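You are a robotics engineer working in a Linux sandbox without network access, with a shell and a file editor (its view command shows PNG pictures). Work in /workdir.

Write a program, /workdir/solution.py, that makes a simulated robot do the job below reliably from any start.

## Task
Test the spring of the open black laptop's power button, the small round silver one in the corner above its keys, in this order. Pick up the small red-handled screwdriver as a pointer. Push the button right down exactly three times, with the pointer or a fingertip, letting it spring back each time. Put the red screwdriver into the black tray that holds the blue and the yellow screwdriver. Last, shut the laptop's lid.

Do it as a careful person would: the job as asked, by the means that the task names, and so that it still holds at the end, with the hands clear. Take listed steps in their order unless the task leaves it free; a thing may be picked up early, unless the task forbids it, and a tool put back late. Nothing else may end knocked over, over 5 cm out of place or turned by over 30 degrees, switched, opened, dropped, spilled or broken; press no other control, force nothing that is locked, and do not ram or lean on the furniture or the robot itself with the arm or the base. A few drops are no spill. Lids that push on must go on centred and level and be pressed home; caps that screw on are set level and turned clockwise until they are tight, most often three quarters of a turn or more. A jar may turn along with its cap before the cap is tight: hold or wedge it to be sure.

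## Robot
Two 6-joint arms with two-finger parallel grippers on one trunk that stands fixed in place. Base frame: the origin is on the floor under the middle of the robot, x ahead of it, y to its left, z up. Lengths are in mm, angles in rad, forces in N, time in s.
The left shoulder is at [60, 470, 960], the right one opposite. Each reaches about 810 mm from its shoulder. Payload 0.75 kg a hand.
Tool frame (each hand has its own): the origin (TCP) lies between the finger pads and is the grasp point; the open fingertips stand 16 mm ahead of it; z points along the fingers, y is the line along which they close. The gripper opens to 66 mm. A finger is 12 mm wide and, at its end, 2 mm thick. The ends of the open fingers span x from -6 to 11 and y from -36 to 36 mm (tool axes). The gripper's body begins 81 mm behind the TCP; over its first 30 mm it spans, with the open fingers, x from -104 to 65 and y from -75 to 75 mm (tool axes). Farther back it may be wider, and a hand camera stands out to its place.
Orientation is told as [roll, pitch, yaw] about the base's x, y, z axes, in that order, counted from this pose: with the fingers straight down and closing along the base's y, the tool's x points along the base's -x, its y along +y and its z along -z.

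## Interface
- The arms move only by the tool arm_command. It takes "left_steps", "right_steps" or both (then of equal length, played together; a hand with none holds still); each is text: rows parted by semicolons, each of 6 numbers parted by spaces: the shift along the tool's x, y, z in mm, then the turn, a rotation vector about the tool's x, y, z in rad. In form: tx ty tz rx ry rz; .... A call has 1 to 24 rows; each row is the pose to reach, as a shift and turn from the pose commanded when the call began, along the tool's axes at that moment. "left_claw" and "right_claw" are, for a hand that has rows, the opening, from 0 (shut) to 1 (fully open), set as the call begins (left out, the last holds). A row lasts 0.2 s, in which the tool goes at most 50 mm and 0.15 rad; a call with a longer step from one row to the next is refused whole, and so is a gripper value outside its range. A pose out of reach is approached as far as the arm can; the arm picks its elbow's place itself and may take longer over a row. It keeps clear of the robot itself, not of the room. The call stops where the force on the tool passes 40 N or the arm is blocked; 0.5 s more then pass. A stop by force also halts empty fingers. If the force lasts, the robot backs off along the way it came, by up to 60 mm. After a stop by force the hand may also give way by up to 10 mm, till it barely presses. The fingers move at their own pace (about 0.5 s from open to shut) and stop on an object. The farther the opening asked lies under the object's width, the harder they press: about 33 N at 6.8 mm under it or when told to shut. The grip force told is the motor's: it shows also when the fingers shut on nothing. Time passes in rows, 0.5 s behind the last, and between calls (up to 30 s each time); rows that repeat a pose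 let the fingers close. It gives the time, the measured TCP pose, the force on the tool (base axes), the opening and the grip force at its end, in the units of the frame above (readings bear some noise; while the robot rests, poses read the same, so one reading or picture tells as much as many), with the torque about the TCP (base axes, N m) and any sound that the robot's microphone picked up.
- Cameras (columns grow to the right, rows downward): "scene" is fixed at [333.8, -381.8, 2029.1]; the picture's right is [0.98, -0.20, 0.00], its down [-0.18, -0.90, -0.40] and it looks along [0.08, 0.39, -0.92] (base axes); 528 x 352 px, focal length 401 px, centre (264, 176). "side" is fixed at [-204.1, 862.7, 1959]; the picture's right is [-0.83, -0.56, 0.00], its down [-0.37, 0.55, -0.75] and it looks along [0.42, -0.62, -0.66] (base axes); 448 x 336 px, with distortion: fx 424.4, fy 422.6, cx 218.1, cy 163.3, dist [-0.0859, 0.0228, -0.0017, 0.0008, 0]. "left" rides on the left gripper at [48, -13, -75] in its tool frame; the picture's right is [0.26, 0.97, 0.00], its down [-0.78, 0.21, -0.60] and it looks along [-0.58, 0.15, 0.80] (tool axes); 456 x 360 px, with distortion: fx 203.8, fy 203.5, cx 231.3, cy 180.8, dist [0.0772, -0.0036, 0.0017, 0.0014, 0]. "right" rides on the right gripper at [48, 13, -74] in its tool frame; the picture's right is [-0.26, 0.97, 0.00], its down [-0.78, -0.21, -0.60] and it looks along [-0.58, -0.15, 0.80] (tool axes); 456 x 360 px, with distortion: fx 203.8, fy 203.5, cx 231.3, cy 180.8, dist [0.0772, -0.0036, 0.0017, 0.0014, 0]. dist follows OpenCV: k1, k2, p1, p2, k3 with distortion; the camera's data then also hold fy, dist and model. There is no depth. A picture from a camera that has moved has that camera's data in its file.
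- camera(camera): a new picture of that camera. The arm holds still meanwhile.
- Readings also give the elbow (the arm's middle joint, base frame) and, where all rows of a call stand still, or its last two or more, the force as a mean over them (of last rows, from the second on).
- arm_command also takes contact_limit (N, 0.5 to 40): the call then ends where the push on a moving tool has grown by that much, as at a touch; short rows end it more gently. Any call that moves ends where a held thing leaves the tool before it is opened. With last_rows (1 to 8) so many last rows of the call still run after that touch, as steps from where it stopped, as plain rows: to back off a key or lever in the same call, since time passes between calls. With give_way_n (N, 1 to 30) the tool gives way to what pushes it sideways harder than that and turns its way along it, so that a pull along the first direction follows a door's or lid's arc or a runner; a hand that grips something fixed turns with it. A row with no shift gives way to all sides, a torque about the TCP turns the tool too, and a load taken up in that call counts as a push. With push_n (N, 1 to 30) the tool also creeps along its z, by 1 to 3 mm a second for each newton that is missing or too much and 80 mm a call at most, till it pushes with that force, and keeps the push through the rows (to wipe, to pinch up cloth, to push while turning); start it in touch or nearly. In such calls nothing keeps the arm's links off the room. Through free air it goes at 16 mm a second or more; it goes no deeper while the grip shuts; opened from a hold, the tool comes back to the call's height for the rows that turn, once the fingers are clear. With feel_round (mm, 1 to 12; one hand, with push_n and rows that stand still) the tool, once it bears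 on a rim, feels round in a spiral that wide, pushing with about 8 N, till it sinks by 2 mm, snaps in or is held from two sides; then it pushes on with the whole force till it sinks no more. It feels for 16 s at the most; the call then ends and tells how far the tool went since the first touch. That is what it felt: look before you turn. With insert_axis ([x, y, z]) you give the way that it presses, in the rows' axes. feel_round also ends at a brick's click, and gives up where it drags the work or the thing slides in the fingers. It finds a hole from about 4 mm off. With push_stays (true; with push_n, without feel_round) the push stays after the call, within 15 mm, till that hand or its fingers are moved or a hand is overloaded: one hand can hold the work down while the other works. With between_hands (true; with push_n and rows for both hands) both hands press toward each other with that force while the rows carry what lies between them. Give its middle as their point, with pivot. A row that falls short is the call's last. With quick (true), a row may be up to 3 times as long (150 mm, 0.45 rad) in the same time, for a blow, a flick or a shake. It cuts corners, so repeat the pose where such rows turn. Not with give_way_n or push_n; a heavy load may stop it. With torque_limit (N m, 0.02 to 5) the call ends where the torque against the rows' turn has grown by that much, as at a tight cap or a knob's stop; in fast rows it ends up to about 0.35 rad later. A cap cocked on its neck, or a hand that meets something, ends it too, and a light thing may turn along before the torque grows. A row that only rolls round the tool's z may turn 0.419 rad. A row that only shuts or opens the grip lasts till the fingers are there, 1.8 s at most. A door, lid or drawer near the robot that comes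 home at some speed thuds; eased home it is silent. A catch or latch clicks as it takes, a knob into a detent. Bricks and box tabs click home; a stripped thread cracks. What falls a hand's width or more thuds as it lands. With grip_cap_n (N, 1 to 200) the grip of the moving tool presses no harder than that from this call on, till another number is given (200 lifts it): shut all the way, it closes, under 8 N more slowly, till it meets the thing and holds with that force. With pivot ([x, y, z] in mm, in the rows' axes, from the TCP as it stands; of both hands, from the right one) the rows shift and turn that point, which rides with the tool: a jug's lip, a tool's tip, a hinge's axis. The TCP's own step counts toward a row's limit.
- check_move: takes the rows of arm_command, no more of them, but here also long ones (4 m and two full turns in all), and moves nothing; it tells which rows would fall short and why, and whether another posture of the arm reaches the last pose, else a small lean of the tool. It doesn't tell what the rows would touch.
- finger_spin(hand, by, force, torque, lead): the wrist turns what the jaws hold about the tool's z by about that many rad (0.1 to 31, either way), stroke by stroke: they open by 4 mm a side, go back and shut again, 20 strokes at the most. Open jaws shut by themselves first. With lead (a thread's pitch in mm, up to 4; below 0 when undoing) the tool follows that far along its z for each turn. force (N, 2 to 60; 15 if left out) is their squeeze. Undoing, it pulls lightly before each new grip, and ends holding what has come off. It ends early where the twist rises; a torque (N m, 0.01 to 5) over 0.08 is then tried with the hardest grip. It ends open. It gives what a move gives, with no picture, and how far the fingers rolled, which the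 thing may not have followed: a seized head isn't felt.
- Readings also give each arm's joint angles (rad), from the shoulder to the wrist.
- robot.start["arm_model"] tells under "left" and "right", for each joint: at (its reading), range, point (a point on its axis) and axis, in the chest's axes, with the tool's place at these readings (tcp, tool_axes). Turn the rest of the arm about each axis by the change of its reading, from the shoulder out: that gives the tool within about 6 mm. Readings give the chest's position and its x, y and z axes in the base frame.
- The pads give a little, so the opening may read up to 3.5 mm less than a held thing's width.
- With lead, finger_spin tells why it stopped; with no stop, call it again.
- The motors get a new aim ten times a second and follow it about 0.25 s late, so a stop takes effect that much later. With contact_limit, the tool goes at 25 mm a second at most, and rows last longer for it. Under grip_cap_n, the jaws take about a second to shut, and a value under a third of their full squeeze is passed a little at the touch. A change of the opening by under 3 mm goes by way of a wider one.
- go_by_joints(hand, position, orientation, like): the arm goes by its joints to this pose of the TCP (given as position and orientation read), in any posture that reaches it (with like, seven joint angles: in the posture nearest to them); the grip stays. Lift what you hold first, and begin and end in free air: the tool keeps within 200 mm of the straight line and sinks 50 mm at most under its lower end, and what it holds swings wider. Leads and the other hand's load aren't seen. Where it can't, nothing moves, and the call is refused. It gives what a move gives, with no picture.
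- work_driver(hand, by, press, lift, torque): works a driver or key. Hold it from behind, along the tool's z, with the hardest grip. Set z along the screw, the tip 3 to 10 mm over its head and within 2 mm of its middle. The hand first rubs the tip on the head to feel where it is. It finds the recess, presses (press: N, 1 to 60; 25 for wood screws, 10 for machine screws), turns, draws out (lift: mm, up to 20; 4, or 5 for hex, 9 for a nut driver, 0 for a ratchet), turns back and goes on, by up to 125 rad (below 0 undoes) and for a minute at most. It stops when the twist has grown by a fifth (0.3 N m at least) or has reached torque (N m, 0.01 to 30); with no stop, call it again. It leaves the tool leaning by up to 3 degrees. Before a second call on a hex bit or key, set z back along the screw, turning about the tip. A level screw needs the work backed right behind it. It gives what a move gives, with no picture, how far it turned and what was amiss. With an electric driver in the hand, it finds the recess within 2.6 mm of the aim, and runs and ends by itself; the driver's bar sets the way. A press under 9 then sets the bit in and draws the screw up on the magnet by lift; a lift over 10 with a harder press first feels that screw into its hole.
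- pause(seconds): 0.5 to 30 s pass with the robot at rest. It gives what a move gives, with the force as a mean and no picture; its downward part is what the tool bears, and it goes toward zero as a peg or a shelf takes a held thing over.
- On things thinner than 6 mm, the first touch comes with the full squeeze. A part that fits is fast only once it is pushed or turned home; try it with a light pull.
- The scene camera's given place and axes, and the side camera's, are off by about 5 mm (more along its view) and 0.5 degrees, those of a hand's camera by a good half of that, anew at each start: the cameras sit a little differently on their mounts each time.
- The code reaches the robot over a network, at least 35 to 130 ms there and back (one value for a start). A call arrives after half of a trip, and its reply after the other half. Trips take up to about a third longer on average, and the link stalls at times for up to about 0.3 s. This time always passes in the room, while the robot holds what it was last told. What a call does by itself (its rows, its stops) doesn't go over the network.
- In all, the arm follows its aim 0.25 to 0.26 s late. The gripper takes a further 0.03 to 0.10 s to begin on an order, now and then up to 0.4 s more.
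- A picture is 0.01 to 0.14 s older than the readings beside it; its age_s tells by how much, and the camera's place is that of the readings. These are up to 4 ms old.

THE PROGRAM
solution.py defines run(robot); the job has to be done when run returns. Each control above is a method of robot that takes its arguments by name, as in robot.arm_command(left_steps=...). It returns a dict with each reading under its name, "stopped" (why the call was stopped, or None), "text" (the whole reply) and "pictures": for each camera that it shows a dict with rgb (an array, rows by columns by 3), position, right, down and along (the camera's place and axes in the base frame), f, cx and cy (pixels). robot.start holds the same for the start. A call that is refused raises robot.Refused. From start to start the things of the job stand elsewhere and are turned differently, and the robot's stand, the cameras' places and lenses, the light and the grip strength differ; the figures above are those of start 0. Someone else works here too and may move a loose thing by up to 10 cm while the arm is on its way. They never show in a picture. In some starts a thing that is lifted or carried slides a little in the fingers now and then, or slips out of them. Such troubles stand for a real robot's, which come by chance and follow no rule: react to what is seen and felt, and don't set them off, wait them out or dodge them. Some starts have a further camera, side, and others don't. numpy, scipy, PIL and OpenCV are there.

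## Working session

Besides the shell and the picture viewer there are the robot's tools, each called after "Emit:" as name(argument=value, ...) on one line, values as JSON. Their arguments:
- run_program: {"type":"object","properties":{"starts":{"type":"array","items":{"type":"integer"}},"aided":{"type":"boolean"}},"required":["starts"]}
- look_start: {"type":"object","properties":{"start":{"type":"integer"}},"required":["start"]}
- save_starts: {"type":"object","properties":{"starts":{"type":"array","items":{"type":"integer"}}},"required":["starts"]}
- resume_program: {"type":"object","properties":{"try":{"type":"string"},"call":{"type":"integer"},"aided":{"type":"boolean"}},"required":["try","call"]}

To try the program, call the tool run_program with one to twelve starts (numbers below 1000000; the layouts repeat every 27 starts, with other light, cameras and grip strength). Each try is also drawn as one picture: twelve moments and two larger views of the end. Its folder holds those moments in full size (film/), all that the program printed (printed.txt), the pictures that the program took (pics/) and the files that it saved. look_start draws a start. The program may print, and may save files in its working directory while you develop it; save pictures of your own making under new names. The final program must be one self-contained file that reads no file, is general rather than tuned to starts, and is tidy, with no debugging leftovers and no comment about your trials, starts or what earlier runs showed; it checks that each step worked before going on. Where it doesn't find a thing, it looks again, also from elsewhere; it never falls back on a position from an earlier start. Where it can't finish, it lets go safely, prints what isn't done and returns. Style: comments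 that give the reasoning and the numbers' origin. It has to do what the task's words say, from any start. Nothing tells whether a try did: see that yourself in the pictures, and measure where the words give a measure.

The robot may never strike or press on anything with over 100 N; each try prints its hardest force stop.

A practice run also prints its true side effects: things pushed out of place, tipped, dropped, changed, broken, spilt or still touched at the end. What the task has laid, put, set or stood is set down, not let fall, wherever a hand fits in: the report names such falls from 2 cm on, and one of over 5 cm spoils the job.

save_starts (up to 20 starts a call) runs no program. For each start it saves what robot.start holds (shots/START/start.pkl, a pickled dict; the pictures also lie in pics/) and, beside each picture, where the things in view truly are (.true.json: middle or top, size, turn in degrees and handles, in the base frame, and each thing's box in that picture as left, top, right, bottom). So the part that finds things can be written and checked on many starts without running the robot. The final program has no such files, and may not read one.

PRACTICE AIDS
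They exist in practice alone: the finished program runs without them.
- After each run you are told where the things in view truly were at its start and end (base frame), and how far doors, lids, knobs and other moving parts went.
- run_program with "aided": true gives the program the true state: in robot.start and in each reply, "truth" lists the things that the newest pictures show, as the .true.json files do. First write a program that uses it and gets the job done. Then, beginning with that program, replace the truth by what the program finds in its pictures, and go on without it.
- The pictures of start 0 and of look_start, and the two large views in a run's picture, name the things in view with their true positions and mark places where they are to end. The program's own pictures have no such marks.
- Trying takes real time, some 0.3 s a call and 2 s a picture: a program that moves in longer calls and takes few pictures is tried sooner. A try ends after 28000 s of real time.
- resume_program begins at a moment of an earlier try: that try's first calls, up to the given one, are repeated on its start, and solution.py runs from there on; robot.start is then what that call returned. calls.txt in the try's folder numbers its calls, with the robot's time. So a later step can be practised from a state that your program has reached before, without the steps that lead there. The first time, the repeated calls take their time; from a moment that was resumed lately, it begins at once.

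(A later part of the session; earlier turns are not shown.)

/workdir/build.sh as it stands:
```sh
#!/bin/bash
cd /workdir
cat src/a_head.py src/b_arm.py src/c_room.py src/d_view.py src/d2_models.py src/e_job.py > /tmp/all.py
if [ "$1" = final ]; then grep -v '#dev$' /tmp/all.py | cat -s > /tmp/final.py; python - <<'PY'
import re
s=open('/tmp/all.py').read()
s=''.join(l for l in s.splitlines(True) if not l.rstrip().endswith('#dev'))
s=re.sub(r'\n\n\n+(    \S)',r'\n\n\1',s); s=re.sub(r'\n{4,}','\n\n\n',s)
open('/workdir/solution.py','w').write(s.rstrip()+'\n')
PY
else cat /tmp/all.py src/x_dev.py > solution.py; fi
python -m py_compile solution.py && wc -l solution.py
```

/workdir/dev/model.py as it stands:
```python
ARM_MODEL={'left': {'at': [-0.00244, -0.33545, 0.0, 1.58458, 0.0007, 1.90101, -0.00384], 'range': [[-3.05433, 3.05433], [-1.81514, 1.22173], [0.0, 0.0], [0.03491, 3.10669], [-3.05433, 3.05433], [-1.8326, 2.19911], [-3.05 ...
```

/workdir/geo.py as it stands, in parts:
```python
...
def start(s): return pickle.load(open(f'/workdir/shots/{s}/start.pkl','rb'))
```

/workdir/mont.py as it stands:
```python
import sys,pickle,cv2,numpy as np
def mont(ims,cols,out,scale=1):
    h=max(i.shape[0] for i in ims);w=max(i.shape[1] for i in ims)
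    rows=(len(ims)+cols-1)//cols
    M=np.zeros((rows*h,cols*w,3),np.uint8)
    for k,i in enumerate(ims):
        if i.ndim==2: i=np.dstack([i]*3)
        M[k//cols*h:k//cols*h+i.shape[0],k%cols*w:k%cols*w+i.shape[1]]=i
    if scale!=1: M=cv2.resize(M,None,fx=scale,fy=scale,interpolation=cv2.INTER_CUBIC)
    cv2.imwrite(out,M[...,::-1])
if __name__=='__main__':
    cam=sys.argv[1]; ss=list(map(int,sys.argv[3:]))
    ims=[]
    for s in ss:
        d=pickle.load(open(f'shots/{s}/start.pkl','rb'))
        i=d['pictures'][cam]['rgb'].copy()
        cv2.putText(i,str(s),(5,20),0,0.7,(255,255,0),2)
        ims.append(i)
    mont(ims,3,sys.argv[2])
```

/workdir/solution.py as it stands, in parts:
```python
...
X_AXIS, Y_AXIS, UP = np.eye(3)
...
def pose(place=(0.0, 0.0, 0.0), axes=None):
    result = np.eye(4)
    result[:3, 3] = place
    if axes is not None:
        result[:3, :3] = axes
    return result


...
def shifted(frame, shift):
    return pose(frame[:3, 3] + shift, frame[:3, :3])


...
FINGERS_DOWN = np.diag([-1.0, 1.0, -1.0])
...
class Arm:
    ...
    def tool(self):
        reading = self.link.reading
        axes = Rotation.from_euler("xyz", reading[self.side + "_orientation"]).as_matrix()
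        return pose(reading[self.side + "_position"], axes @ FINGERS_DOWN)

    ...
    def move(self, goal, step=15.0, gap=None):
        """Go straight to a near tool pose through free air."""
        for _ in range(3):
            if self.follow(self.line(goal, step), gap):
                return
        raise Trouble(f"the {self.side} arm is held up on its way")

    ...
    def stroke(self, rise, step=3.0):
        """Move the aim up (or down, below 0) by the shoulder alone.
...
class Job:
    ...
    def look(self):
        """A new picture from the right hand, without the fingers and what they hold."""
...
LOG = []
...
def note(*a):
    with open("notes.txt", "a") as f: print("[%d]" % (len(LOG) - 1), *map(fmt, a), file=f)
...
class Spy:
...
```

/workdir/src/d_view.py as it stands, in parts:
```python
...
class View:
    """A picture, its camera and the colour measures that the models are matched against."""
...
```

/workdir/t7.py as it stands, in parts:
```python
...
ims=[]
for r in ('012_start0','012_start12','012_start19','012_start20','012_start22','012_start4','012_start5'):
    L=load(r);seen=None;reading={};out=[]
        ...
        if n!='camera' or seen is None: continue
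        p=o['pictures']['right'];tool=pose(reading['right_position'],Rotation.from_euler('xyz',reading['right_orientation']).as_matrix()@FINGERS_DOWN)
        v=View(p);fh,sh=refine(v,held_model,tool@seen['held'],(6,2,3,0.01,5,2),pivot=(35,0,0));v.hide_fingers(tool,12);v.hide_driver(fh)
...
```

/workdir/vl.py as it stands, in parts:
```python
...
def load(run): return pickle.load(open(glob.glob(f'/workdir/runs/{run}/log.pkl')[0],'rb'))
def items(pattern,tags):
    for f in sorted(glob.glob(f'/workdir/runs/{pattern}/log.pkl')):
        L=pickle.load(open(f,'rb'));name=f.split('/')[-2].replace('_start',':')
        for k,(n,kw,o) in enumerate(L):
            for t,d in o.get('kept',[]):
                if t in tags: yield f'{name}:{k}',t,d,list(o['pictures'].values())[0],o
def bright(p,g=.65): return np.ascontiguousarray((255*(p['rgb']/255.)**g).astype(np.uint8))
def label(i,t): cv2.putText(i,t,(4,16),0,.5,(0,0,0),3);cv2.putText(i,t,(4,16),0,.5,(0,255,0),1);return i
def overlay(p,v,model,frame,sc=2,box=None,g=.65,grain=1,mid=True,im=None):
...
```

Emit:
run_program(starts=[5,9,0,2])

```text
start 5: the program ran to its end; ended at 119 s after 59 calls; force stops 0; side effects: none; picture: runs/016_start5/film.png
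truly, at the start (base frame, mm): precision screwdriver middle [511.0, -337.0, 887.0], turned 87.0 degrees; screwdriver tray top [482.0, -241.0, 884.0], turned -90.0 degrees; laptop lid middle [483.0, 50.0, 1017.0], turned to 85.3 degrees (shut 0.0, open 120.0); scrubbing brush middle [447.0, 550.0, 922.0], turned 0.0 degrees; vice jaw middle [360.0, 740.0, 950.0], slid to 0.0 (shut 0.0, open 80.0); vice screw bar middle [285.0, 740.0, 926.0], turned to 0.0 degrees (shut 0.0, open -200.0); edge connector strip middle [448.0, 241.0, 881.0], turned -114.0 degrees; precision screwdriver middle [480.0, -279.0, 891.0], turned -93.0 degrees; screwdriver tray middle [482.0, -241.0, 900.0], turned -93.0 degrees; memory board middle [539.0, 291.0, 881.0], turned 2.0 degrees; spray bottle trigger middle [595.0, 748.0, 1105.0], turned to -0.0 degrees (shut 0.0, open 20.0); precision screwdriver middle [483.0, -227.0, 891.0], turned -93.0 degrees; coax socket middle [588.0, 270.0, 885.0], turned -76.0 degrees
truly, at the end (base frame, mm): precision screwdriver middle [472.0, -318.0, 887.0], turned 89.0 degrees; screwdriver tray top [482.0, -241.0, 884.0], turned -90.0 degrees; laptop lid middle [483.0, 50.0, 1017.0], turned to 85.3 degrees (shut 0.0, open 120.0); scrubbing brush middle [447.0, 550.0, 922.0], turned 0.0 degrees; vice jaw middle [360.0, 740.0, 950.0], slid to 0.0 (shut 0.0, open 80.0); vice screw bar middle [285.0, 740.0, 926.0], turned to 0.0 degrees (shut 0.0, open -200.0); precision screwdriver middle [480.0, -279.0, 891.0], turned -93.0 degrees; edge connector strip middle [448.0, 241.0, 881.0], turned -114.0 degrees; screwdriver tray middle [482.0, -241.0, 900.0], turned -93.0 degrees; memory board middle [539.0, 291.0, 881.0], turned 2.0 degrees; precision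 screwdriver middle [483.0, -227.0, 891.0], turned -93.0 degrees; spray bottle trigger middle [595.0, 748.0, 1105.0], turned to -0.0 degrees (shut 0.0, open 20.0); coax socket middle [588.0, 270.0, 885.0], turned -76.0 degrees; antenna lead middle [392.0, -137.0, 870.0]; antenna lead middle [413.0, -142.0, 868.0]; board fragment middle [650.0, -550.0, 884.0], turned -90.0 degrees
truly, parts that move: laptop lid turns from 0 (shut) to 120 (open) degrees: 85.3 at the start, 85.3 to 85.3 on the way, 85.3 at the end; vice jaw slides from 0 (shut) to 80 (open) mm: 0 at the start, 0 to 0 on the way, 0 at the end; vice screw bar turns from 0 (shut) to -200 (open) degrees: 0 at the start, 0 to 0 on the way, 0 at the end; spray bottle trigger turns from 0 (shut) to 20 (open) degrees: -0 at the start, -0 to -0 on the way, -0 at the end
Stopped: the red screwdriver lies where no grip reaches it
Not done: 3 presses of the button (0 were heard); the red screwdriver into the tray; shutting the lid

start 9: the program ran to its end; ended at 167 s after 77 calls; force stops 0; side effects: none; picture: runs/016_start9/film.png
truly, at the start (base frame, mm): precision screwdriver middle [460.0, -433.0, 887.0], turned -123.0 degrees; screwdriver tray top [482.0, -241.0, 884.0], turned -90.0 degrees; laptop lid middle [483.0, 50.0, 1017.0], turned to 85.3 degrees (shut 0.0, open 120.0); scrubbing brush middle [447.0, 550.0, 922.0], turned 0.0 degrees; vice jaw middle [360.0, 740.0, 950.0], slid to 0.0 (shut 0.0, open 80.0); vice screw bar middle [285.0, 740.0, 926.0], turned to 0.0 degrees (shut 0.0, open -200.0); precision screwdriver middle [480.0, -279.0, 891.0], turned -93.0 degrees; screwdriver tray middle [482.0, -241.0, 900.0], turned -93.0 degrees; spray bottle trigger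 middle [595.0, 748.0, 1105.0], turned to -0.0 degrees (shut 0.0, open 20.0); memory board middle [539.0, 291.0, 881.0], turned 2.0 degrees; precision screwdriver middle [483.0, -227.0, 891.0], turned -93.0 degrees
truly, at the end (base frame, mm): precision screwdriver middle [465.0, -431.0, 887.0], turned 56.0 degrees; screwdriver tray top [482.0, -241.0, 884.0], turned -90.0 degrees; laptop lid middle [483.0, 50.0, 1017.0], turned to 85.2 degrees (shut 0.0, open 120.0); scrubbing brush middle [447.0, 550.0, 922.0], turned 0.0 degrees; vice jaw middle [360.0, 740.0, 950.0], slid to 0.0 (shut 0.0, open 80.0); vice screw bar middle [285.0, 740.0, 926.0], turned to 0.0 degrees (shut 0.0, open -200.0); precision screwdriver middle [480.0, -279.0, 891.0], turned -93.0 degrees; screwdriver tray middle [482.0, -241.0, 900.0], turned -93.0 degrees; memory board middle [539.0, 291.0, 881.0], turned 2.0 degrees; precision screwdriver middle [483.0, -227.0, 891.0], turned -93.0 degrees; spray bottle trigger middle [595.0, 748.0, 1105.0], turned to -0.0 degrees (shut 0.0, open 20.0); antenna lead middle [392.0, -137.0, 870.0]; antenna lead middle [413.0, -142.0, 868.0]; board fragment middle [650.0, -550.0, 884.0], turned -90.0 degrees; plastic offcut middle [577.0, -199.0, 922.0], turned -145.0 degrees; coax socket middle [639.0, 310.0, 885.0], turned -140.0 degrees
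truly, parts that move: laptop lid turns from 0 (shut) to 120 (open) degrees: 85.3 at the start, 85.2 to 85.3 on the way, 85.2 at the end; vice jaw slides from 0 (shut) to 80 (open) mm: 0 at the start, 0 to 0 on the way, 0 at the end; vice screw bar turns from 0 (shut) to -200 (open) degrees: 0 at the start, 0 to 0 on the way, 0 at the end; spray bottle trigger turns from 0 (shut) to 20 (open) degrees: -0 at the start, -0 to -0 on the way, -0 at the end; disk eraser switch turns from -22 (shut) to 22 (open) degrees: -22 at the start, -22 to -22 on the way, -22 at the end; laptop power button slides from 0 (shut) to 1 (open) mm: -0 at the start, -0 to 1.1 on the way, -0 at the end
Stopped: the hand's camera does not show the tray
Not done: the red screwdriver into the tray; shutting the lid

start 0: the program ran to its end; ended at 208 s after 107 calls; force stops 0; side effects: none; picture: runs/016_start0/film.png
truly, at the start (base frame, mm): precision screwdriver middle [631.0, -293.0, 887.0], turned -150.0 degrees; screwdriver tray top [544.0, -124.0, 884.0], turned 95.0 degrees; laptop lid middle [533.0, 200.0, 1017.0], turned to 85.3 degrees (shut 0.0, open 120.0); edge connector strip middle [498.0, 391.0, 881.0], turned -114.0 degrees; scrubbing brush middle [497.0, 700.0, 922.0], turned 0.0 degrees; memory board middle [589.0, 441.0, 881.0], turned 2.0 degrees; laptop middle [434.0, 193.0, 894.0], turned -86.0 degrees; plastic offcut middle [453.0, -174.0, 922.0], turned 40.0 degrees; coax socket middle [638.0, 420.0, 885.0], turned -76.0 degrees
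truly, at the end (base frame, mm): precision screwdriver middle [613.0, -354.0, 887.0], turned -152.0 degrees; screwdriver tray top [544.0, -124.0, 884.0], turned 95.0 degrees; laptop lid middle [533.0, 200.0, 1017.0], turned to 85.2 degrees (shut 0.0, open 120.0); edge connector strip middle [498.0, 391.0, 881.0], turned -114.0 degrees; scrubbing brush middle [497.0, 700.0, 922.0], turned 0.0 degrees; memory board middle [589.0, 441.0, 881.0], turned 2.0 degrees; laptop middle [434.0, 193.0, 894.0], turned -86.0 degrees; plastic offcut middle [453.0, -174.0, 922.0], turned 40.0 degrees; coax socket middle [638.0, 420.0, 885.0], turned -76.0 degrees; coax socket middle [653.0, 399.0, 885.0], turned -76.0 degrees; coax socket middle [660.0, 438.0, 885.0], turned -38.0 degrees; coax socket middle [668.0, 419.0, 885.0], turned -22.0 degrees; coax socket middle [689.0, 460.0, 885.0], turned -140.0 degrees; repair mat middle [572.0, 191.0, 881.0], turned -106.0 degrees; precision screwdriver middle [544.0, -138.0, 891.0], turned 92.0 degrees
truly, parts that move: laptop lid turns from 0 (shut) to 120 (open) degrees: 85.3 at the start, 85.2 to 85.3 on the way, 85.2 at the end; disk eraser switch turns from -22 (shut) to 22 (open) degrees: -22 at the start, -22 to -22 on the way, -22 at the end; erase button slides from 0 (shut) to 3 (open) mm: -0 at the start, -0 to -0 on the way, -0 at the end; disk eraser drawer slides from 0 (shut) to 125 (open) mm: 0 at the start, 0 to 0 on the way, 0 at the end; laptop power button slides from 0 (shut) to 1 (open) mm: -0 at the start, -0 to 1.1 on the way, -0 at the end
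Stopped: the hand's camera does not show the tray
Not done: the red screwdriver into the tray; shutting the lid

start 2: the program ran to its end; ended at 207 s after 92 calls; force stops 0; side effects: none; picture: runs/016_start2/film.png
truly, at the start (base frame, mm): precision screwdriver middle [557.0, -410.0, 887.0], turned 110.0 degrees; screwdriver tray top [436.0, -208.0, 884.0], turned 72.0 degrees; laptop lid middle [483.0, 100.0, 1017.0], turned to 85.3 degrees (shut 0.0, open 120.0); scrubbing brush middle [447.0, 600.0, 922.0], turned 0.0 degrees; plastic offcut middle [333.0, -219.0, 922.0], turned 17.0 degrees; vice jaw middle [360.0, 790.0, 950.0], slid to 0.0 (shut 0.0, open 80.0); precision screwdriver middle [431.0, -221.0, 891.0], turned 69.0 degrees; memory board middle [539.0, 341.0, 881.0], turned 2.0 degrees; vice screw bar middle [285.0, 790.0, 926.0], turned to 0.0 degrees (shut 0.0, open -200.0); screwdriver tray middle [436.0, -208.0, 900.0], turned 69.0 degrees; coax socket middle [588.0, 320.0, 885.0], turned -76.0 degrees; precision screwdriver middle [450.0, -173.0, 891.0], turned 69.0 degrees; coax socket middle [610.0, 338.0, 885.0], turned -38.0 degrees; coax socket middle [603.0, 299.0, 885.0], turned -76.0 degrees; coax socket middle [618.0, 319.0, 885.0], turned -22.0 degrees; board fragment middle [650.0, -500.0, 884.0], turned -90.0 degrees
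truly, at the end (base frame, mm): precision screwdriver middle [449.0, -187.0, 891.0], turned 72.0 degrees; screwdriver tray top [436.0, -208.0, 884.0], turned 72.0 degrees; laptop lid middle [381.0, 93.0, 912.0], turned to -0.0 degrees (shut 0.0, open 120.0); scrubbing brush middle [447.0, 600.0, 922.0], turned 0.0 degrees; plastic offcut middle [333.0, -219.0, 922.0], turned 17.0 degrees; memory board middle [539.0, 341.0, 881.0], turned 2.0 degrees; precision screwdriver middle [430.0, -224.0, 891.0], turned 69.0 degrees; vice jaw middle [360.0, 790.0, 950.0], slid to 0.0 (shut 0.0, open 80.0); screwdriver tray middle [436.0, -208.0, 900.0], turned 69.0 degrees; vice screw bar middle [285.0, 790.0, 926.0], turned to 0.0 degrees (shut 0.0, open -200.0); coax socket middle [588.0, 320.0, 885.0], turned -76.0 degrees; precision screwdriver middle [450.0, -172.0, 891.0], turned 70.0 degrees; coax socket middle [610.0, 338.0, 885.0], turned -38.0 degrees; coax socket middle [603.0, 299.0, 885.0], turned -76.0 degrees; coax socket middle [618.0, 319.0, 885.0], turned -22.0 degrees; coax socket middle [639.0, 360.0, 885.0], turned -140.0 degrees
truly, parts that move: laptop lid turns from 0 (shut) to 120 (open) degrees: 85.3 at the start, -0 to 85.3 on the way, -0 at the end; vice jaw slides from 0 (shut) to 80 (open) mm: 0 at the start, 0 to 0 on the way, 0 at the end; vice screw bar turns from 0 (shut) to -200 (open) degrees: 0 at the start, 0 to 0 on the way, 0 at the end; disk eraser switch turns from -22 (shut) to 22 (open) degrees: -22 at the start, -22 to -22 on the way, -22 at the end; laptop power button slides from 0 (shut) to 1 (open) mm: -0 at the start, -0 to 1.1 on the way, -0 at the end
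All done.
```

```bash
cd /workdir && cut -c1-170 runs/016_start2/notes.txt
```

```text
[2] find the laptop 0.58 [490.2 -29.4 905.2] 3.46
[4] find the tray 0.54 [ 443.6 -209.   879.7] -20.02
[6] find the red screwdriver 0.68 [ 491.9 -445.1  886.4] 19.78
[6]    grip True (35.00 0 0 0 26.00)
[6] travel right 2 -83.61 [ 524.8 -433.2  996. ]
[7] homing 100 t=40 at [ 523.7 -432.9  996.3] err [-1.1  0.3  0.3] ang 0.1 qerr [ 1 -2  3  0  1  1] bias [ 0  1 -1  0  0  0] F [-18.7, -1.7, -4.5] gap 66.0
[8]    locate the red screwdriver 0.72 [ 492.9 -431.3  885. ] [ 1.1  0.6 17.2]
[8]    grip True (35.00 0 0 0 24.25)
[8]    off 12.15
[8]    grip True (35.00 0 0 0 24.25)
[9] homing 30 t=43 at [ 526.5 -423.4  925. ] err [-1.3 -0.6  0.7] ang 0.2 qerr [-2 -4  6  0 -2 -3] bias [ 0  2 -4  0  0  1] F [3.8, -0.6, 6.7] gap 30.0
[10]    locate the tray 0.01 [ 461.3 -217.9  838.7] [ -5.5  -5.8 -20. ]
[10]    locate the red screwdriver 0.63 [ 492.6 -433.3  885.4] [ 0.2  1.1 16.6]
[10]    grip True (35.00 0 0 0 24.40)
[10]    off 0.77
[10]    grip True (35.00 0 0 0 24.40)
[11] homing 12 t=45 at [ 525.8 -423.5  907.6] err [-1.1 -0.2  1.2] ang 0.4 qerr [-1  1 -4  0 10 -3] bias [ 0  2 -2  0 -4  2] F [2.6, 1.5, 6.2] gap 30.0
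[12]    locate the tray 0.01 [ 463.3 -220.9  848.4] [ -6.7  -0.8 -24. ]
[12]    locate the red screwdriver 0.58 [ 492.7 -433.8  885.2] [ 0.3  0.9 16.5]
[12]    grip True (35.00 0 0 0 24.34)
[12]    off 1.04
[12]    grip True (35.00 0 0 0 24.34)
[14]    stroke 896.60 2.71 0 [-10.5, -0.5, 1.9]
[15]    stroke 896.50 6.61 0 [-12.1, -1.2, 7.9]
[16] down t=51 at [ 526.5 -425.3  896.5] err [-0.1 -1.4  2.2] ang 0.5 qerr [-2 -1 -4  0  9  5] bias [ 0  1 -3  0 -2  2] F [-0.5, 0.6, 5.4] gap 30.0
[17] shut t=52 at [ 526.3 -424.8  896.4] err [-0.3 -0.9  2.1] ang 0.4 qerr [-2 -1 -4  2  9  5] bias [ 0  1 -3  0 -2  2] F [0.1, 0.3, 4.5] gap 12.0
[19]    held 0.52 [34.8 -3.2 11.8] [0.5 0.3]
[21] find the laptop 0.58 [490.1 -29.5 905.3] 3.47
[21] pointer (60 25 -30 13.78)
[21] travel right 3 1.20 [ 429.3 -113.8  984.2]
[24] homing 110 t=71 at [ 430.5 -115.6  981.1] err [ 1.2 -1.8 -3.1] ang 0.8 qerr [  0   3   1  -8 -14   4] bias [ 0  0 -3  3  4  0] F [3.1, 0.0, 4.1] gap 12.0
[25]    held 0.58 [36.7 -3.  10. ] [-0.4  2.8]
[25]    locate the laptop 0.42 [487.2 -12.3 916.8] [3.1 2.5 1.9]
[25]    cap [ -46.5 -109.4   31.1]
[25]    off 21.62
[25] pointer (60 25 -30 13.63)
[26] homing 90 t=74 at [436.  -83.3 988.9] err [ 0.1 -2.9 -0.9] ang 0.7 qerr [-1 -5  5 -6 -9 10] bias [ 1  2 -5  5  8 -4] F [-9.6, -9.3, 2.3] gap 12.0
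[27]    held 0.60 [36.7 -3.1 10.7] [-0.2  2.8]
[27]    locate the laptop 0.49 [485.6 -14.8 916.2] [2.9 2.5 1.9]
[27]    cap [-39.8 -72.1  36. ]
[27]    off 2.55
[28] homing 50 t=76 at [450.6 -52.4 977.6] err [ 0.2 -1.7 -1.1] ang 0.3 qerr [-2 -1  4  3 -2 -3] bias [ 1  2 -7  4  8 -4] F [-10.2, -10.9, 1.0] gap 12.0
[29]    held 0.60 [36.3 -3.1 11.3] [-0.4  2.5]
[29]    locate the laptop 0.48 [484.6 -15.8 915.4] [2.9 2.5 1.8]
[29]    cap [-22.3 -40.7  24.8]
[29]    off 1.50
[30] homing 20 t=78 at [461.5 -27.9 967.7] err [-0.2 -0.  -1.8] ang 0.3 qerr [ 3  2  0 -2 -7 -2] bias [ 0  1 -7  5 11 -3] F [-11.5, -11.4, 0.5] gap 12.0
[31]    held 0.59 [36.  -3.3 10.7] [-0.3  2.7]
[31]    locate the laptop 0.46 [483.9 -16.6 914.7] [2.8 2.6 1.8]
[31]    cap [ -9.6 -16.7  15.5]
[31]    off 0.71
[32] homing 0 t=80 at [469.9 -13.3 961.8] err [ 0.5 -1.4 -0.8] ang 0.2 qerr [-3  1  2  3  1 -7] bias [ 1  1 -8  4 11  0] F [-11.4, -12.6, 2.1] gap 12.0
[33]    held 0.58 [36.6 -3.1 11.1] [-0.4  2.6]
[33]    locate the laptop 0.47 [483.5 -17.2 914. ] [2.9 2.8 1.8]
[33]    cap [-0.1 -2.2  9.3]
[33]    off 1.36
[34]    !! None ['heard: click']
[34]    stroke [470.4 -12.9 951.2] 1.64 1
[35]    top up [471.6 -11.1 950.7] 1.84 1
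[35] pressed 1 [ 2.1 -1.  -1.8]
[37] lifted 1 [ 0.6  1.2 11.3]
[38] homing 0 t=87 at [468.5 -12.  960.9] err [-0.3  0.4 -1.7] ang 0.5 qerr [ -1   5  -1   6   7 -13] bias [ 1 -2 -7  1  8  5] F [12.6, 13.1, -5.9] gap 12.0
[39]    held 0.58 [36.5 -2.9 11.1] [-0.3  2.6]
[39]    locate the laptop 0.46 [483.5 -17.3 913.8] [2.8 2.8 1.8]
[39]    cap [-1.1 -0.6  8.5]
[39]    off 0.94
[40]    !! None ['heard: click']
[40]    stroke [467.7 -12.8 951.1] 4.01 2
[41]    top up [467.8 -12.6 950.8] 5.52 2
[41] pressed 2 [-1.7 -1.9 -1.7]
[42] lifted 2 [-1.5 -1.9 11. ]
[42] homing 0 t=92 at [468.3 -13.4 963.3] err [-0.4 -0.7  1. ] ang 0.0 qerr [ 0 -2  2 -5  1  3] bias [ 1 -2 -7  1  8  5] F [9.7, 9.7, -6.3] gap 12.0
[43]    held 0.60 [36.2 -3.1 11.3] [-0.3  2.5]
[43]    locate the laptop 0.50 [483.2 -17.2 914. ] [2.9 2.8 1.7]
[43]    cap [-1.1 -1.7 11. ]
[43]    off 0.68
[44]    !! None ['heard: click']
[44]    stroke [467.8 -13.4 950.8] 2.81 3
[45]    top up [468.6 -13.2 950.8] 4.88 3
[45] pressed 3 [-0.6 -2.5 -1.6]
[47] lifted 3 [-1.3 -1.  16.3]
[49] look_at [ 443.6 -209.   880. ] 300 75 0
[49] travel right 2 -30.00 [ 369.  -240.4 1082. ]
[52]    held 0.61 [34.6 -3.6 12.1] [-0.1  2.5]
[52] inspect 0.47 [ 440.7 -203.1  878.9]
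[52] lanes [np.float64(24.0), np.float64(39.0)]
[52]    laying (0 0 0 20.02)
[52] travel right 2 -35.37 [ 402.7 -196.3 1004. ]
[53] homing 100 t=118 at [ 401.8 -198.1 1001.3] err [-0.9 -1.8 -2.7] ang 0.8 qerr [ 0  4  2 -5  6  7] bias [ -2   5 -10   5   5   1] F [-13.4, -11.7, -7.2] gap 12.0
[54]    held 0.57 [34.  -2.2 12.4] [-0.6  1.8]
[54]    locate the tray 0.26 [ 444.5 -218.   878.2] [ -1.   -1.2 -24.9]
[54]    laying (0 0 0 18.96)
[54]    off 8.02
[54]    laying (0 0 0 18.96)
[55] homing 55 t=120 at [ 400.6 -204.3  958.5] err [1.5 1.3 2.6] ang 0.4 qerr [ -1   5 -16   7  12  -4] bias [-1  5 -3  3  0  3] F [1.4, 2.0, 5.4] gap 12.0
[56]    held 0.60 [35.1 -2.  10.6] [-0.1  3.3]
[56]    locate the tray 0.26 [ 446.2 -217.   876.3] [  2.8   1.4 -24.2]
[56]    laying (0 0 0 18.15)
[56]    off 9.60
[57] homing 55 t=122 at [ 404.5 -213.5  954.2] err [ 0.1 -0.7 -1.4] ang 0.3 qerr [ 0  3  2 -1  0  3] bias [-1  3 -4  3  0  3] F [14.2, 11.8, 1.6] gap 12.0
[58]    held 0.58 [34.6 -2.8 12.6] [0.4 1.7]
[58]    locate the tray 0.25 [ 445.8 -216.8  876.7] [  2.9   1.2 -24.2]
[58]    laying (0 0 0 19.35)
[58]    off 2.26
[58]    laying (0 0 0 19.35)
[59] homing 20 t=124 at [ 403.7 -213.3  919.6] err [-0.  -1.3 -1.7] ang 0.5 qerr [-3  5 -2  2  4 -1] bias [ 0  1 -3  2 -2  3] F [2.8, 2.8, 7.3] gap 12.0
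[60]    held 0.63 [34.4 -2.5 12.6] [-0.1  2.3]
[60]    locate the tray 0.21 [ 445.5 -216.4  876.3] [  0.6   1.6 -23.5]
[60]    laying (0 0 0 19.20)
[60]    off 5.72
[60]    laying (0 0 0 19.20)
[62]    stroke 913.50 5.70 3 [1.1, -0.4, 13.7]
[62] down t=128 at [ 406.4 -206.8  913.5] err [ 3.2  1.8 11.9] ang 1.3 qerr [  1 -15 -19  -6  13   5] bias [ 0  4  0  4 -1  3] F [1.1, -0.4, 13.7] gap 12.0
[66] look_at [ 446.6 -217.1  877.4] 300 75 0
[66] travel right 2 -5.57 [ 371.4 -247.2 1079.4]
[68] inspect 0.67 [ 441.  -203.5  879.4]
[68] stowed 0.70 [-67.7  30.5  -5.7] [86.  33.2  2.9]
[68] travel right 2 -106.25 [ 309.8 -470.  1110. ]
[71] find the laptop 0.55 [487.4 -30.1 905.4] 2.90
[71] travel left 3 -20.66 [ 542.9  313.7 1093.8]
[74] behind t=160 at [ 546.5  225.3 1094. ] err [-1.   1.5  0.2] ang 0.7 qerr [ 2 -3 -2 14  2 -8] bias [ -2   1   2 -10  -2   7] F [-19.3, 4.4, -3.9] gap 0.0
[81]    !! None ['heard: thud']
[81]    stroke 935.50 1.24 3 [-2.7, 4.5, 6.2]
[82]    stroke 935.50 4.13 3 [-1.1, 4.0, 10.0]
[83]    stroke 935.50 6.83 3 [-4.7, 6.2, 11.0]
[84]    stroke 935.40 9.62 3 [-3.7, 4.4, 14.3]
[85]    stroke 935.40 12.21 3 [-8.5, 5.7, 15.2]
[86]    stroke 935.10 14.79 3 [-10.2, 9.4, 17.3]
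[86] closed True t=195 at [414.  212.2 935.1] err [ 0.6 -0.6  2.8] ang 0.6 qerr [  0  -2  -7   6   6 -20] bias [ -2   1   2 -10  -2   7] F [-10.2, 9.4, 17.3] gap 0.0
[88] travel left 2 -77.54 [ 309.8  470.  1110. ]
[92] keys 0.10
```

```bash
cd /workdir && for s in 5; do cut -c1-130 runs/016_start$s/notes.txt; done; for s in 9 0; do grep -A30 -m1 inspect runs/016_start$s/notes.txt | cut -c1-130 | head -24; done
```

```text
[2] find the laptop 0.53 [472.8 -63.3 906.6] 3.06
[4] find the tray 0.64 [ 485.3 -240.6  879.8] -2.89
[6] find the red screwdriver 0.63 [ 427.1 -320.7  886.3] -3.64
[6]    grip True (35.00 0 12 0 3.07)
[6] travel right 2 -30.05 [ 460.6 -346.   995.1]
[7] homing 100 t=37 at [ 459.5 -345.7  996.6] err [-1.1  0.3  1.5] ang 0.3 qerr [ 1 -4 -1 -2  3  5] bias [ 0  2  0  1 -1 -2] F [-1
[8]    locate the tray 0.22 [ 483.5 -239.8  883.3] [ 1.   1.9 -3.7]
[8]    locate the red screwdriver 0.68 [ 431.6 -330.5  888.3] [-0.7 -0.2 -4.3]
[8]    grip True (35.00 0 12 0 10.88)
[8]    off 10.59
[8]    grip True (35.00 0 12 0 10.88)
[9] homing 30 t=40 at [ 464.  -339.4  928.8] err [-1.4  0.9 -0.2] ang 0.5 qerr [ 2  0  1  4  3 -9] bias [-1  2  0 -1 -2  2] F [2.6
[10]    locate the tray 0.04 [ 492.8 -239.7  876. ] [-0.9  1.3 -4.2]
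[10]    locate the red screwdriver 0.62 [ 431.4 -331.8  890.8] [-0.7  0.8 -4.4]
[10]    grip True (35.00 0 6 0 9.13)
[10]    off 3.08
[10]    grip True (35.00 0 6 0 9.13)
[11] homing 12 t=42 at [ 465.6 -336.7  912.7] err [-1.1 -0.3 -0.1] ang 0.3 qerr [-1 -2  3  1 -1  0] bias [-1  3 -1 -1 -2  2] F [-1
[12]    locate the tray 0.04 [ 483.7 -238.5  874.8] [-0.9  3.7 -3.3]
[12]    locate the red screwdriver 0.60 [ 431.1 -331.3  891.2] [ 0.2  0.8 -4.6]
[12]    grip True (35.00 0 6 0 9.45)
[12]    off 0.60
[12]    grip True (35.00 0 6 0 9.45)
[14]    stroke 902.20 1.50 0 [3.5, 1.3, 7.7]
[15]    stroke 897.80 1.65 0 [-4.9, -3.5, 4.8]
[16]    stroke 897.70 5.00 0 [-12.4, -2.9, 4.8]
[17] down t=49 at [ 463.8 -336.4  897.8] err [-2.4 -1.1 -3.4] ang 1.0 qerr [ 1  9 -2 -5 11  5] bias [-1  4 -2 -1 -2  2] F [0.2, 0.
[18] shut t=51 at [ 463.7 -337.   897.7] err [-2.5 -1.7 -3.5] ang 1.1 qerr [-1  9 -2 -5 11  1] bias [-1  4 -2 -1 -2  2] F [0.9, 0.
[20]    held 0.57 [32.5 -0.7  7.4] [ 1.2 -0.1]
[22] find the laptop 0.51 [481.1 -70.7 905. ] 3.65
[22] pointer (60 30 -30 8.39)
[22] travel right 3 5.44 [ 427.9 -147.1  989.9]
[23]    !! stopped in row 9 (right hand): the held thing left the tool; the commanded pose is now the measured one []
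[23] SLIPPED False [ 369.1 -368.1 1022.2]
[27] find the red screwdriver 0.65 [ 385.6 -322.   886.2] -1.98
[27]    grip True (35.00 0 12 0 4.95)
[27] travel right 2 -29.63 [ 419.8 -346.3  995.1]
[28] homing 100 t=70 at [ 418.3 -346.9  993.9] err [-1.5 -0.6 -1.2] ang 0.6 qerr [-3  1  2  3  1  6] bias [ 3 12 -6 -3 -1 -1] F [-
[29]    locate the tray 0.33 [ 480.  -241.2  884.1] [ 0.2  1.3 -4. ]
[29]    locate the red screwdriver 0.68 [ 390.1 -331.8  888. ] [-1.1 -0.1 -2.8]
[29]    grip True (35.00 0 12 0 12.06)
[29]    off 9.74
[29]    grip True (35.00 0 12 0 12.06)
[30] homing 30 t=72 at [ 425.6 -340.   928. ] err [ 1.2  0.1 -0.7] ang 0.4 qerr [-3  3 -2  3 -5 -1] bias [ 4 10 -5 -4  1  0] F [2.
[31]    locate the tray 0.06 [ 483.1 -258.1  868.1] [-4.4 -1.2 -6.3]
[31]    locate the red screwdriver 0.64 [ 390.1 -332.8  890.7] [-0.3  0.7 -2.8]
[31]    grip True (35.00 0 6 0 10.25)
[31]    off 1.86
[31]    grip True (35.00 0 6 0 10.25)
[32] homing 12 t=74 at [ 426.4 -338.7  911.8] err [ 1.  -2.  -0.9] ang 0.6 qerr [-3  1  2 -6 -7  4] bias [ 5 10 -6 -2  4 -2] F [-1
[33]    locate the tray 0.05 [ 482.6 -239.   874.6] [-2.2 -0.2 -4.7]
[33]    locate the red screwdriver 0.59 [ 389.3 -332.4  892. ] [-0.1  1.2 -2.9]
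[33]    grip True (35.00 0 6 0 10.52)
[33]    off 3.13
[33]    grip True (35.00 0 6 0 10.52)
[35]    stroke 902.20 1.11 0 [2.4, 1.0, 6.9]
[36]    stroke 897.90 0.77 0 [2.5, 0.3, 7.7]
[37]    stroke 897.90 4.73 0 [-11.0, -2.9, 7.2]
[38] down t=81 at [ 422.2 -334.9  898. ] err [-2.4  0.4 -3.6] ang 1.2 qerr [ 0 13 -5  3 14 -4] bias [ 6  9 -5 -2  2 -2] F [-4.3, -
[39] shut t=83 at [ 422.4 -335.6  897.9] err [-2.2 -0.3 -3.7] ang 1.2 qerr [-2 13 -5  5 14 -6] bias [ 6  9 -5 -2  2 -2] F [0.9, 0.
[41]    held 0.56 [31.7 -0.7 10.2] [ 0.6 -2.5]
[43] find the laptop 0.51 [480.6 -71.1 905.1] 3.59
[43] pointer (60 30 -30 9.01)
[43] travel right 4 5.52 [ 426.5 -150.1  990.6]
[44]    !! stopped in row 8 (right hand): the held thing left the tool; the commanded pose is now the measured one []
[44] SLIPPED False [ 422.1 -333.9 1001.2]
[48] find the red screwdriver 0.60 [ 388.4 -304.4  886.3] -1.91
[48]    grip True (35.00 0 0 0 2.83)
[49] homing 100 t=100 at [ 421.9 -303.9  995.2] err [-1.5  1.7 -0.8] ang 0.1 qerr [ 4  0  1  2 -2  4] bias [ 3 10 -7 -3  2 -6] F [
[50]    locate the tray 0.29 [ 478.8 -239.5  883.2] [ 1.3  0.8 -4.2]
[50]    locate the red screwdriver 0.64 [ 391.3 -314.2  888.4] [-0.7  0.4 -2.4]
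[50]    grip False (45 7 -21 0 2.31)
[50]    off 43.49
[51] homing 100 t=104 at [ 451.  -273.9  992.1] err [-1.4  1.2 -0.7] ang 0.5 qerr [ 4  3 -3 -1  5  0] bias [ 2  8 -6 -2  0 -6] F [
[52]    locate the tray 0.23 [ 476.6 -244.9  884.4] [ 0.5  1.4 -0.2]
[52]    locate the red screwdriver 0.64 [ 391.4 -314.9  886.5] [ 0.5  0.  -2.2]
[55] travel right 2 -13.97 [ 310.1 -470.1 1110.1]
[58] travel left 2 -200.89 [ 310.1  469.9 1110.1]
[51] inspect 0.30 [ 476.9 -252.   902.9]
[53] find the tray 0.53 [ 469.1 -246.5  879.4] -2.14
[53] look_at [ 469.1 -246.5  880. ] 300 75 0
[53] travel right 2 -74.32 [ 391.8 -270.5 1082. ]
[55]    held 0.56 [35.2 -3.1 13.6] [0.2 0.1]
[55] inspect 0.30 [ 476.6 -253.5  902.8]
[57] find the tray 0.54 [ 469.6 -244.8  879.3] -3.39
[57] look_at [ 469.6 -244.8  880. ] 300 75 0
[57] travel right 2 -75.04 [ 392.3 -269.1 1082. ]
[59]    held 0.57 [35.1 -3.3 13.7] [0.1 0.1]
[59] inspect 0.30 [ 477.2 -251.   900.5]
[61] find the tray 0.53 [ 469.4 -243.4  879.8] -3.80
[63]    laying (180 0 0 28.35)
[63] travel right 2 -43.88 [ 430.7 -406.5  953.4]
[66]    stroke 901.60 -0.29 3 [1.7, 0.8, 5.1]
[67]    stroke 898.20 0.31 3 [4.4, -0.3, 6.4]
[68]    stroke 896.20 2.82 3 [-8.4, -1.9, 7.4]
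[69]    stroke 896.10 6.21 3 [-4.0, -2.6, 14.6]
[69] down t=152 at [ 429.8 -406.   896.1] err [-0.9  0.5 -2.3] ang 1.2 qerr [  4  14 -13  -5  18  10] bias [ 0  6 -6 -1  2  2] F [
[73] travel right 2 -57.69 [ 310.1 -470.  1110.1]
[76] travel left 2 -201.84 [ 310.1  470.  1110.1]
[79] inspect 0.28 [ 547.5 -126.6  885.4]
[81] find the tray 0.62 [ 550.5 -122.6  880. ] 1.57
[81] look_at [ 550.5 -122.6  880. ] 300 75 0
[81] travel right 2 -101.99 [ 476.5 -155.5 1082. ]
[83]    held 0.53 [37.2  0.5 18.1] [1.2 2.3]
[83] inspect 0.38 [ 554.6 -124.8  883.3]
[85] find the tray 0.62 [ 550.1 -122.2  880.2] 1.77
[85] look_at [ 550.1 -122.2  880. ] 300 75 0
[85] travel right 2 -100.17 [ 476.1 -155.1 1082. ]
[87]    held 0.53 [36.7  0.4 19.4] [1.2 0.9]
[87] inspect 0.38 [ 552.  -123.5  876. ]
[89] find the tray 0.62 [ 550.2 -122.3  880.3] 1.71
[91]    laying (180 0 10 30.99)
[91] travel right 2 -44.61 [ 593.  -313.9  957.9]
[95]    stroke 908.90 2.08 3 [1.2, -0.4, 4.8]
[96]    stroke 905.20 2.38 3 [2.8, 1.2, 6.2]
[97]    stroke 902.70 4.17 3 [-3.7, -1.0, 4.9]
[98]    stroke 898.50 3.97 3 [-6.2, -2.3, 3.4]
[99]    stroke 898.30 7.71 3 [-13.5, -3.6, 4.6]
[99] down t=192 at [ 592.8 -313.3  898.3] err [-0.2  0.6 -4.6] ang 0.8 qerr [  1  15 -14   1  11   0] bias [ 0 -3 -3  2  0 -2] F [
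[103] travel right 2 -50.30 [ 309.9 -470.2 1110. ]
[106] travel left 2 -103.74 [ 309.9  469.8 1110. ]
```

```bash
cd /workdir && export OMP_NUM_THREADS=1 && cat > t12.py <<'EOF'
from vl import *
ims=[]
for name,t,d,p,o in items(sys.argv[1],['inspect']):
    v=View(p,True)
    ims.append(label(overlay(p,v,walls_model,d['found'],1),name+' %.2f'%d['score']))
L=load('016_start5')
for k in (12,20,41,50):
    ims.append(label(bright(L[k][2]['pictures']['right']),f'5:{k}'))
mont(ims[:16],4,'v/a.png')
EOF
python t12.py '016_*'
```

```text
(no output)
```

View /workdir/v/a.png

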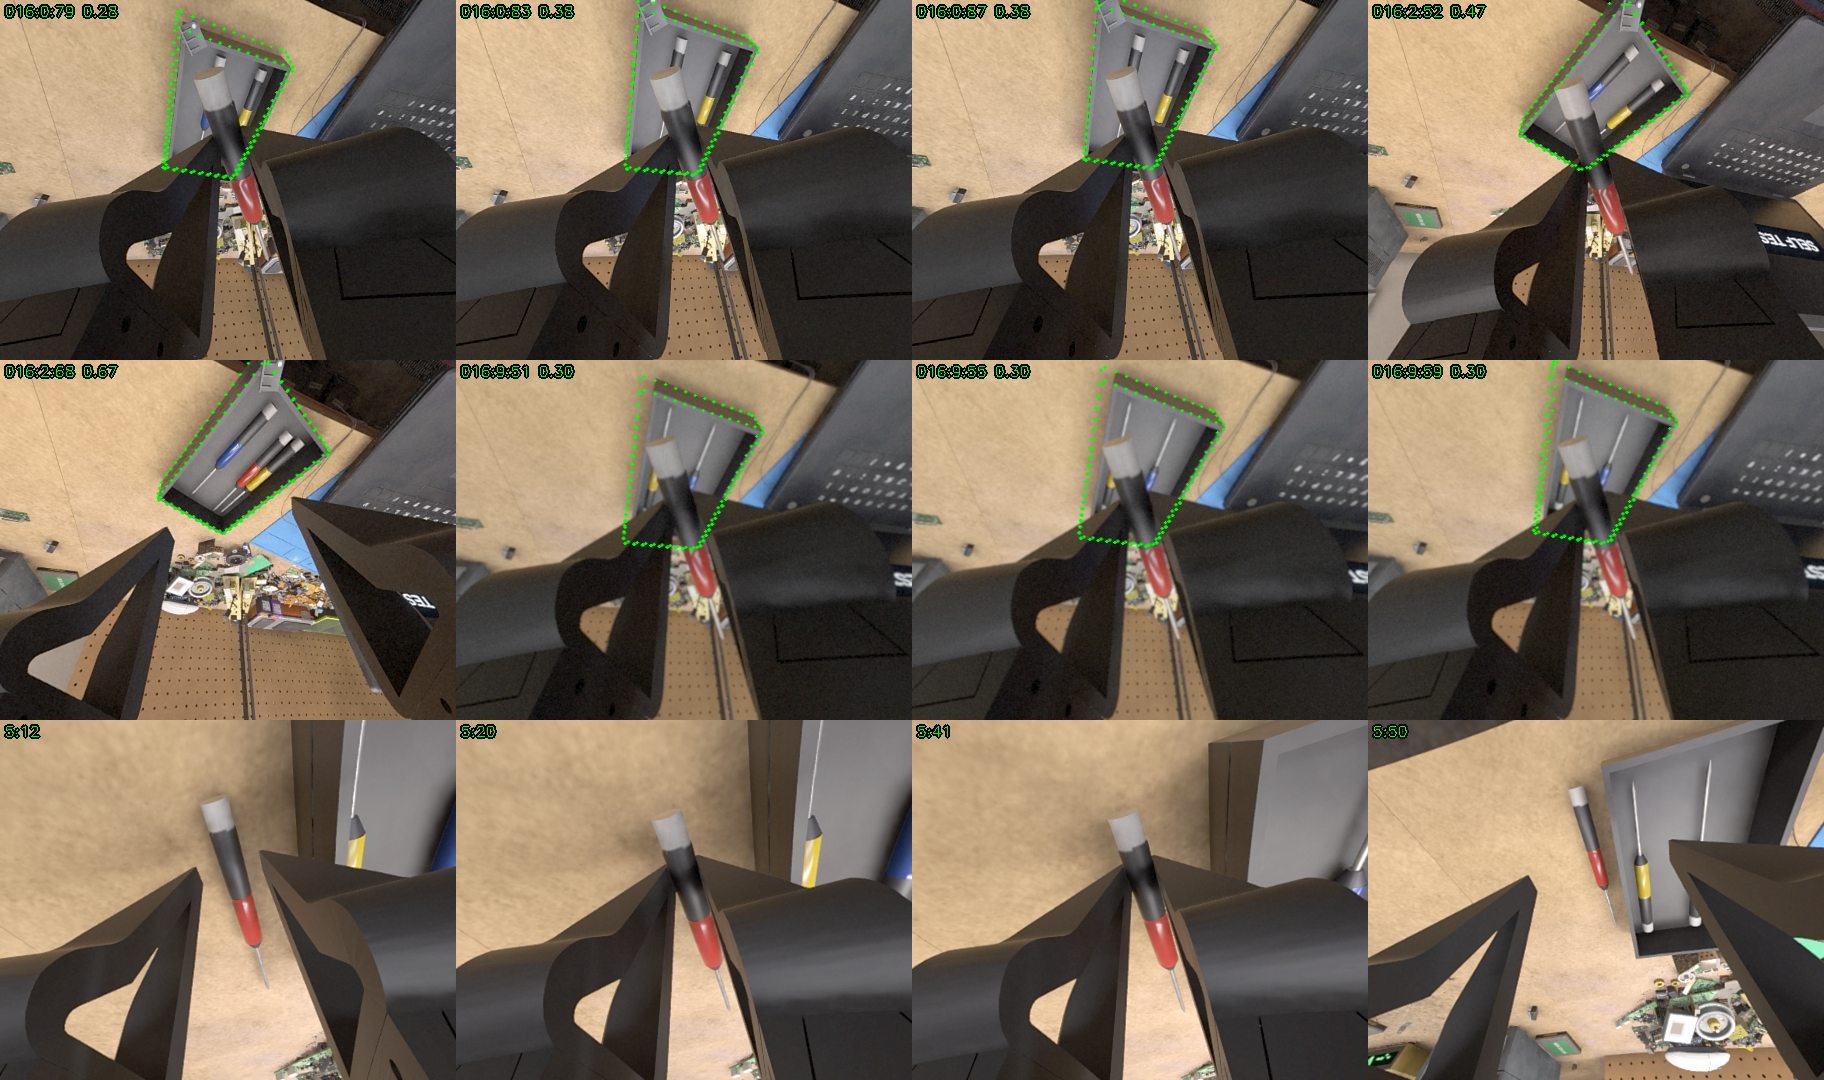

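```bash
cd /workdir && export OMP_NUM_THREADS=1 && python - <<'EOF'
from vl import *
L=load('016_start5')
for k in (17,18,19,23,24,39,40,44,45):
    n,kw,o=L[k]
    print(k,n,o['clock'],o['right_position'],o['right_orientation'],'gap',o['right_finger_gap'],'grip',o['right_gripper_force'],o['stopped'], [l for l in o['text'].splitlines() if 'heard' in l])
print(L[23][1]['right_steps'].replace('; ','\n')[:700])
print(L[44][1]['right_steps'].replace('; ','\n')[:700])
for r in ('016_start2','016_start0','016_start9','012_start26','012_start5'):
    L=load(r); print(r,[ (o['right_finger_gap'],o['right_gripper_force']) for n,kw,o in L if 'right_finger_gap' in o and 5<o['right_finger_gap']<14][:4])
EOF
cat runs/016_start5/printed.txt | head; ls runs/016_start5 runs/016_start5/film
```

```text
17 arm_command 49.4 [463.8, -336.4, 897.8] [0.094, 0.014, -0.08] gap 29.9 grip 0.0 None []
18 arm_command 51.0 [463.7, -337.0, 897.7] [0.094, 0.016, -0.08] gap 11.8 grip 25.5 None []
19 arm_command 52.7 [465.1, -336.7, 912.0] [0.105, -0.014, -0.082] gap 11.8 grip 24.7 None []
23 arm_command 61.1 [369.1, -368.1, 1022.2] [0.108, -0.022, -0.079] gap 0.0 grip 19.8 stopped in row 9 (right hand): the held thing left the tool; the commanded pose is now the measured one []
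24 arm_command 62.7 [366.9, -370.1, 1034.4] [0.119, -0.059, -0.085] gap 0.0 grip 19.7 None []
39 arm_command 83.0 [422.4, -335.6, 897.9] [0.103, 0.021, -0.049] gap 12.0 grip 25.0 None []
40 arm_command 84.8 [424.3, -335.0, 912.6] [0.115, -0.014, -0.049] gap 12.0 grip 25.0 None []
44 arm_command 91.5 [422.1, -333.9, 1001.2] [0.117, -0.012, -0.042] gap 0.0 grip 19.4 stopped in row 8 (right hand): the held thing left the tool; the commanded pose is now the measured one []
45 arm_command 93.1 [420.9, -335.1, 1010.9] [0.123, -0.037, -0.049] gap 0.0 grip 19.5 None []
6.09550 -4.95578 -4.53028 0.00909 0.01337 0.00823
16.73485 -7.75552 -22.74400 0.00887 0.01316 0.00799
33.44532 -12.34905 -47.70514 0.00857 0.01284 0.00782
53.66547 -18.21794 -73.40593 0.00860 0.01235 0.00773
73.22941 -24.13789 -94.64593 0.00895 0.01179 0.00774
87.43139 -28.55349 -108.23366 0.00936 0.01134 0.00782
92.61961 -30.18807 -112.85734 0.00954 0.01117 0.00786
91.57449 -25.73819 -110.51001 -0.00323 0.01015 -0.01159
90.80004 -23.20701 -103.98754 -0.00910 0.02603 -0.02968
90.18891 -18.86181 -97.07055 -0.02305 0.04077 -0.06038
90.24324 -12.44089 -94.74748 -0.04938 0.03971 -0.10474
90.33180 -4.35140 -91.98317 -0.08251 0.03672 -0.16013
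90.45503 5.27353 -88.92399 -0.12182 0.03069 -0.22535
90
-3.42543 2.21748 -11.45467 -0.00086 -0.00474 0.00139
-4.89425 5.35268 -33.31442 -0.00136 -0.00434 0.00149
-4.86930 8.41328 -60.93252 -0.00106 -0.00418 0.00188
-3.32577 10.21167 -83.63813 -0.00012 -0.00431 0.00248
-2.37133 10.73569 -92.37271 0.00040 -0.00442 0.00279
0.21078 11.76333 -87.87288 -0.00873 0.00241 -0.01055
1.31952 13.91551 -87.45744 -0.01970 0.00169 -0.03068
3.14990 17.45477 -86.81738 -0.03776 -0.00001 -0.06376
5.67380 22.30813 -86.02703 -0.06255 -0.00343 -0.10909
8.84857 28.37096 -85.18224 -0.09354 -0.00948 -0.16570
12.61483 35.50579 -84.39240 -0.13001 -0.01927 -0.23239
16.89478 43.54208 -83.77077 -0.17100 -0.03392 -0.30772
21.59195 52.27796 -83.42372 -0.21532 -0.05451 -0.39009
2
016_start2 [(12.0, 32.8), (12.0, 33.1), (12.0, 33.1), (12.0, 33.0)]
016_start0 [(12.0, 33.0), (12.0, 33.3), (12.0, 32.6), (12.0, 33.5)]
016_start9 [(11.9, 27.9), (11.9, 27.0), (11.9, 27.9), (11.9, 28.5)]
012_start26 [(11.9, 33.0)]
012_start5 [(12.0, 26.1), (12.0, 25.2), (12.0, 25.6), (12.0, 25.1)]
Stopped: the red screwdriver lies where no grip reaches it
Not done: 3 presses of the button (0 were heard); the red screwdriver into the tray; shutting the lid
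runs/016_start5:
calls.txt
film
film.png
log.pkl
notes.txt
pics
printed.txt
solution.py

runs/016_start5/film:
00_0s.png
01_14s.png
02_26s.png
03_44s.png
04_53s.png
05_65s.png
06_72s.png
07_83s.png
08_92s.png
09_100s.png
10_108s.png
11_119s.png
```

```bash
cd /workdir && cat > dev/slip1.py <<'EOF'

def run(robot):
    robot.start.setdefault("arm_model", ARM_MODEL)
    robot.start.setdefault("pictures", {})
    L=Spy(robot)
    job=Job(L); arm=job.right
    arm.stroke(2); arm.aim=arm.joints
    job.held=pose((32.5,-0.7,8),FINGERS_DOWN); arm.holding=True
    try:
        for k in range(10):
            job.look()
            arm.move(shifted(arm.tool,12*UP),step=4)
            note(k,arm.tool[:3,3],arm.gap)
        for k in range(3):
            for s in (-1,1):
                arm.move(shifted(arm.tool,s*90*UP),step=25)
                job.look()
                note(k,arm.tool[:3,3],arm.gap)
    except Slipped: note("slipped",arm.tool[:3,3])
    pickle.dump(LOG, open("log.pkl", "wb"))
EOF
./build.sh; cat dev/model.py dev/slip1.py >> solution.py; grep -n "" runs/016_start5/calls.txt | sed -n 17,23p | cut -c1-100
```

```text
1368 solution.py
17:17 49.4 s arm_command
18:18 51.0 s arm_command
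19:19 52.7 s arm_command
20:20 52.8 s camera
21:21 53.0 s camera
22:22 53.1 s camera
23:23 61.1 s arm_command
```

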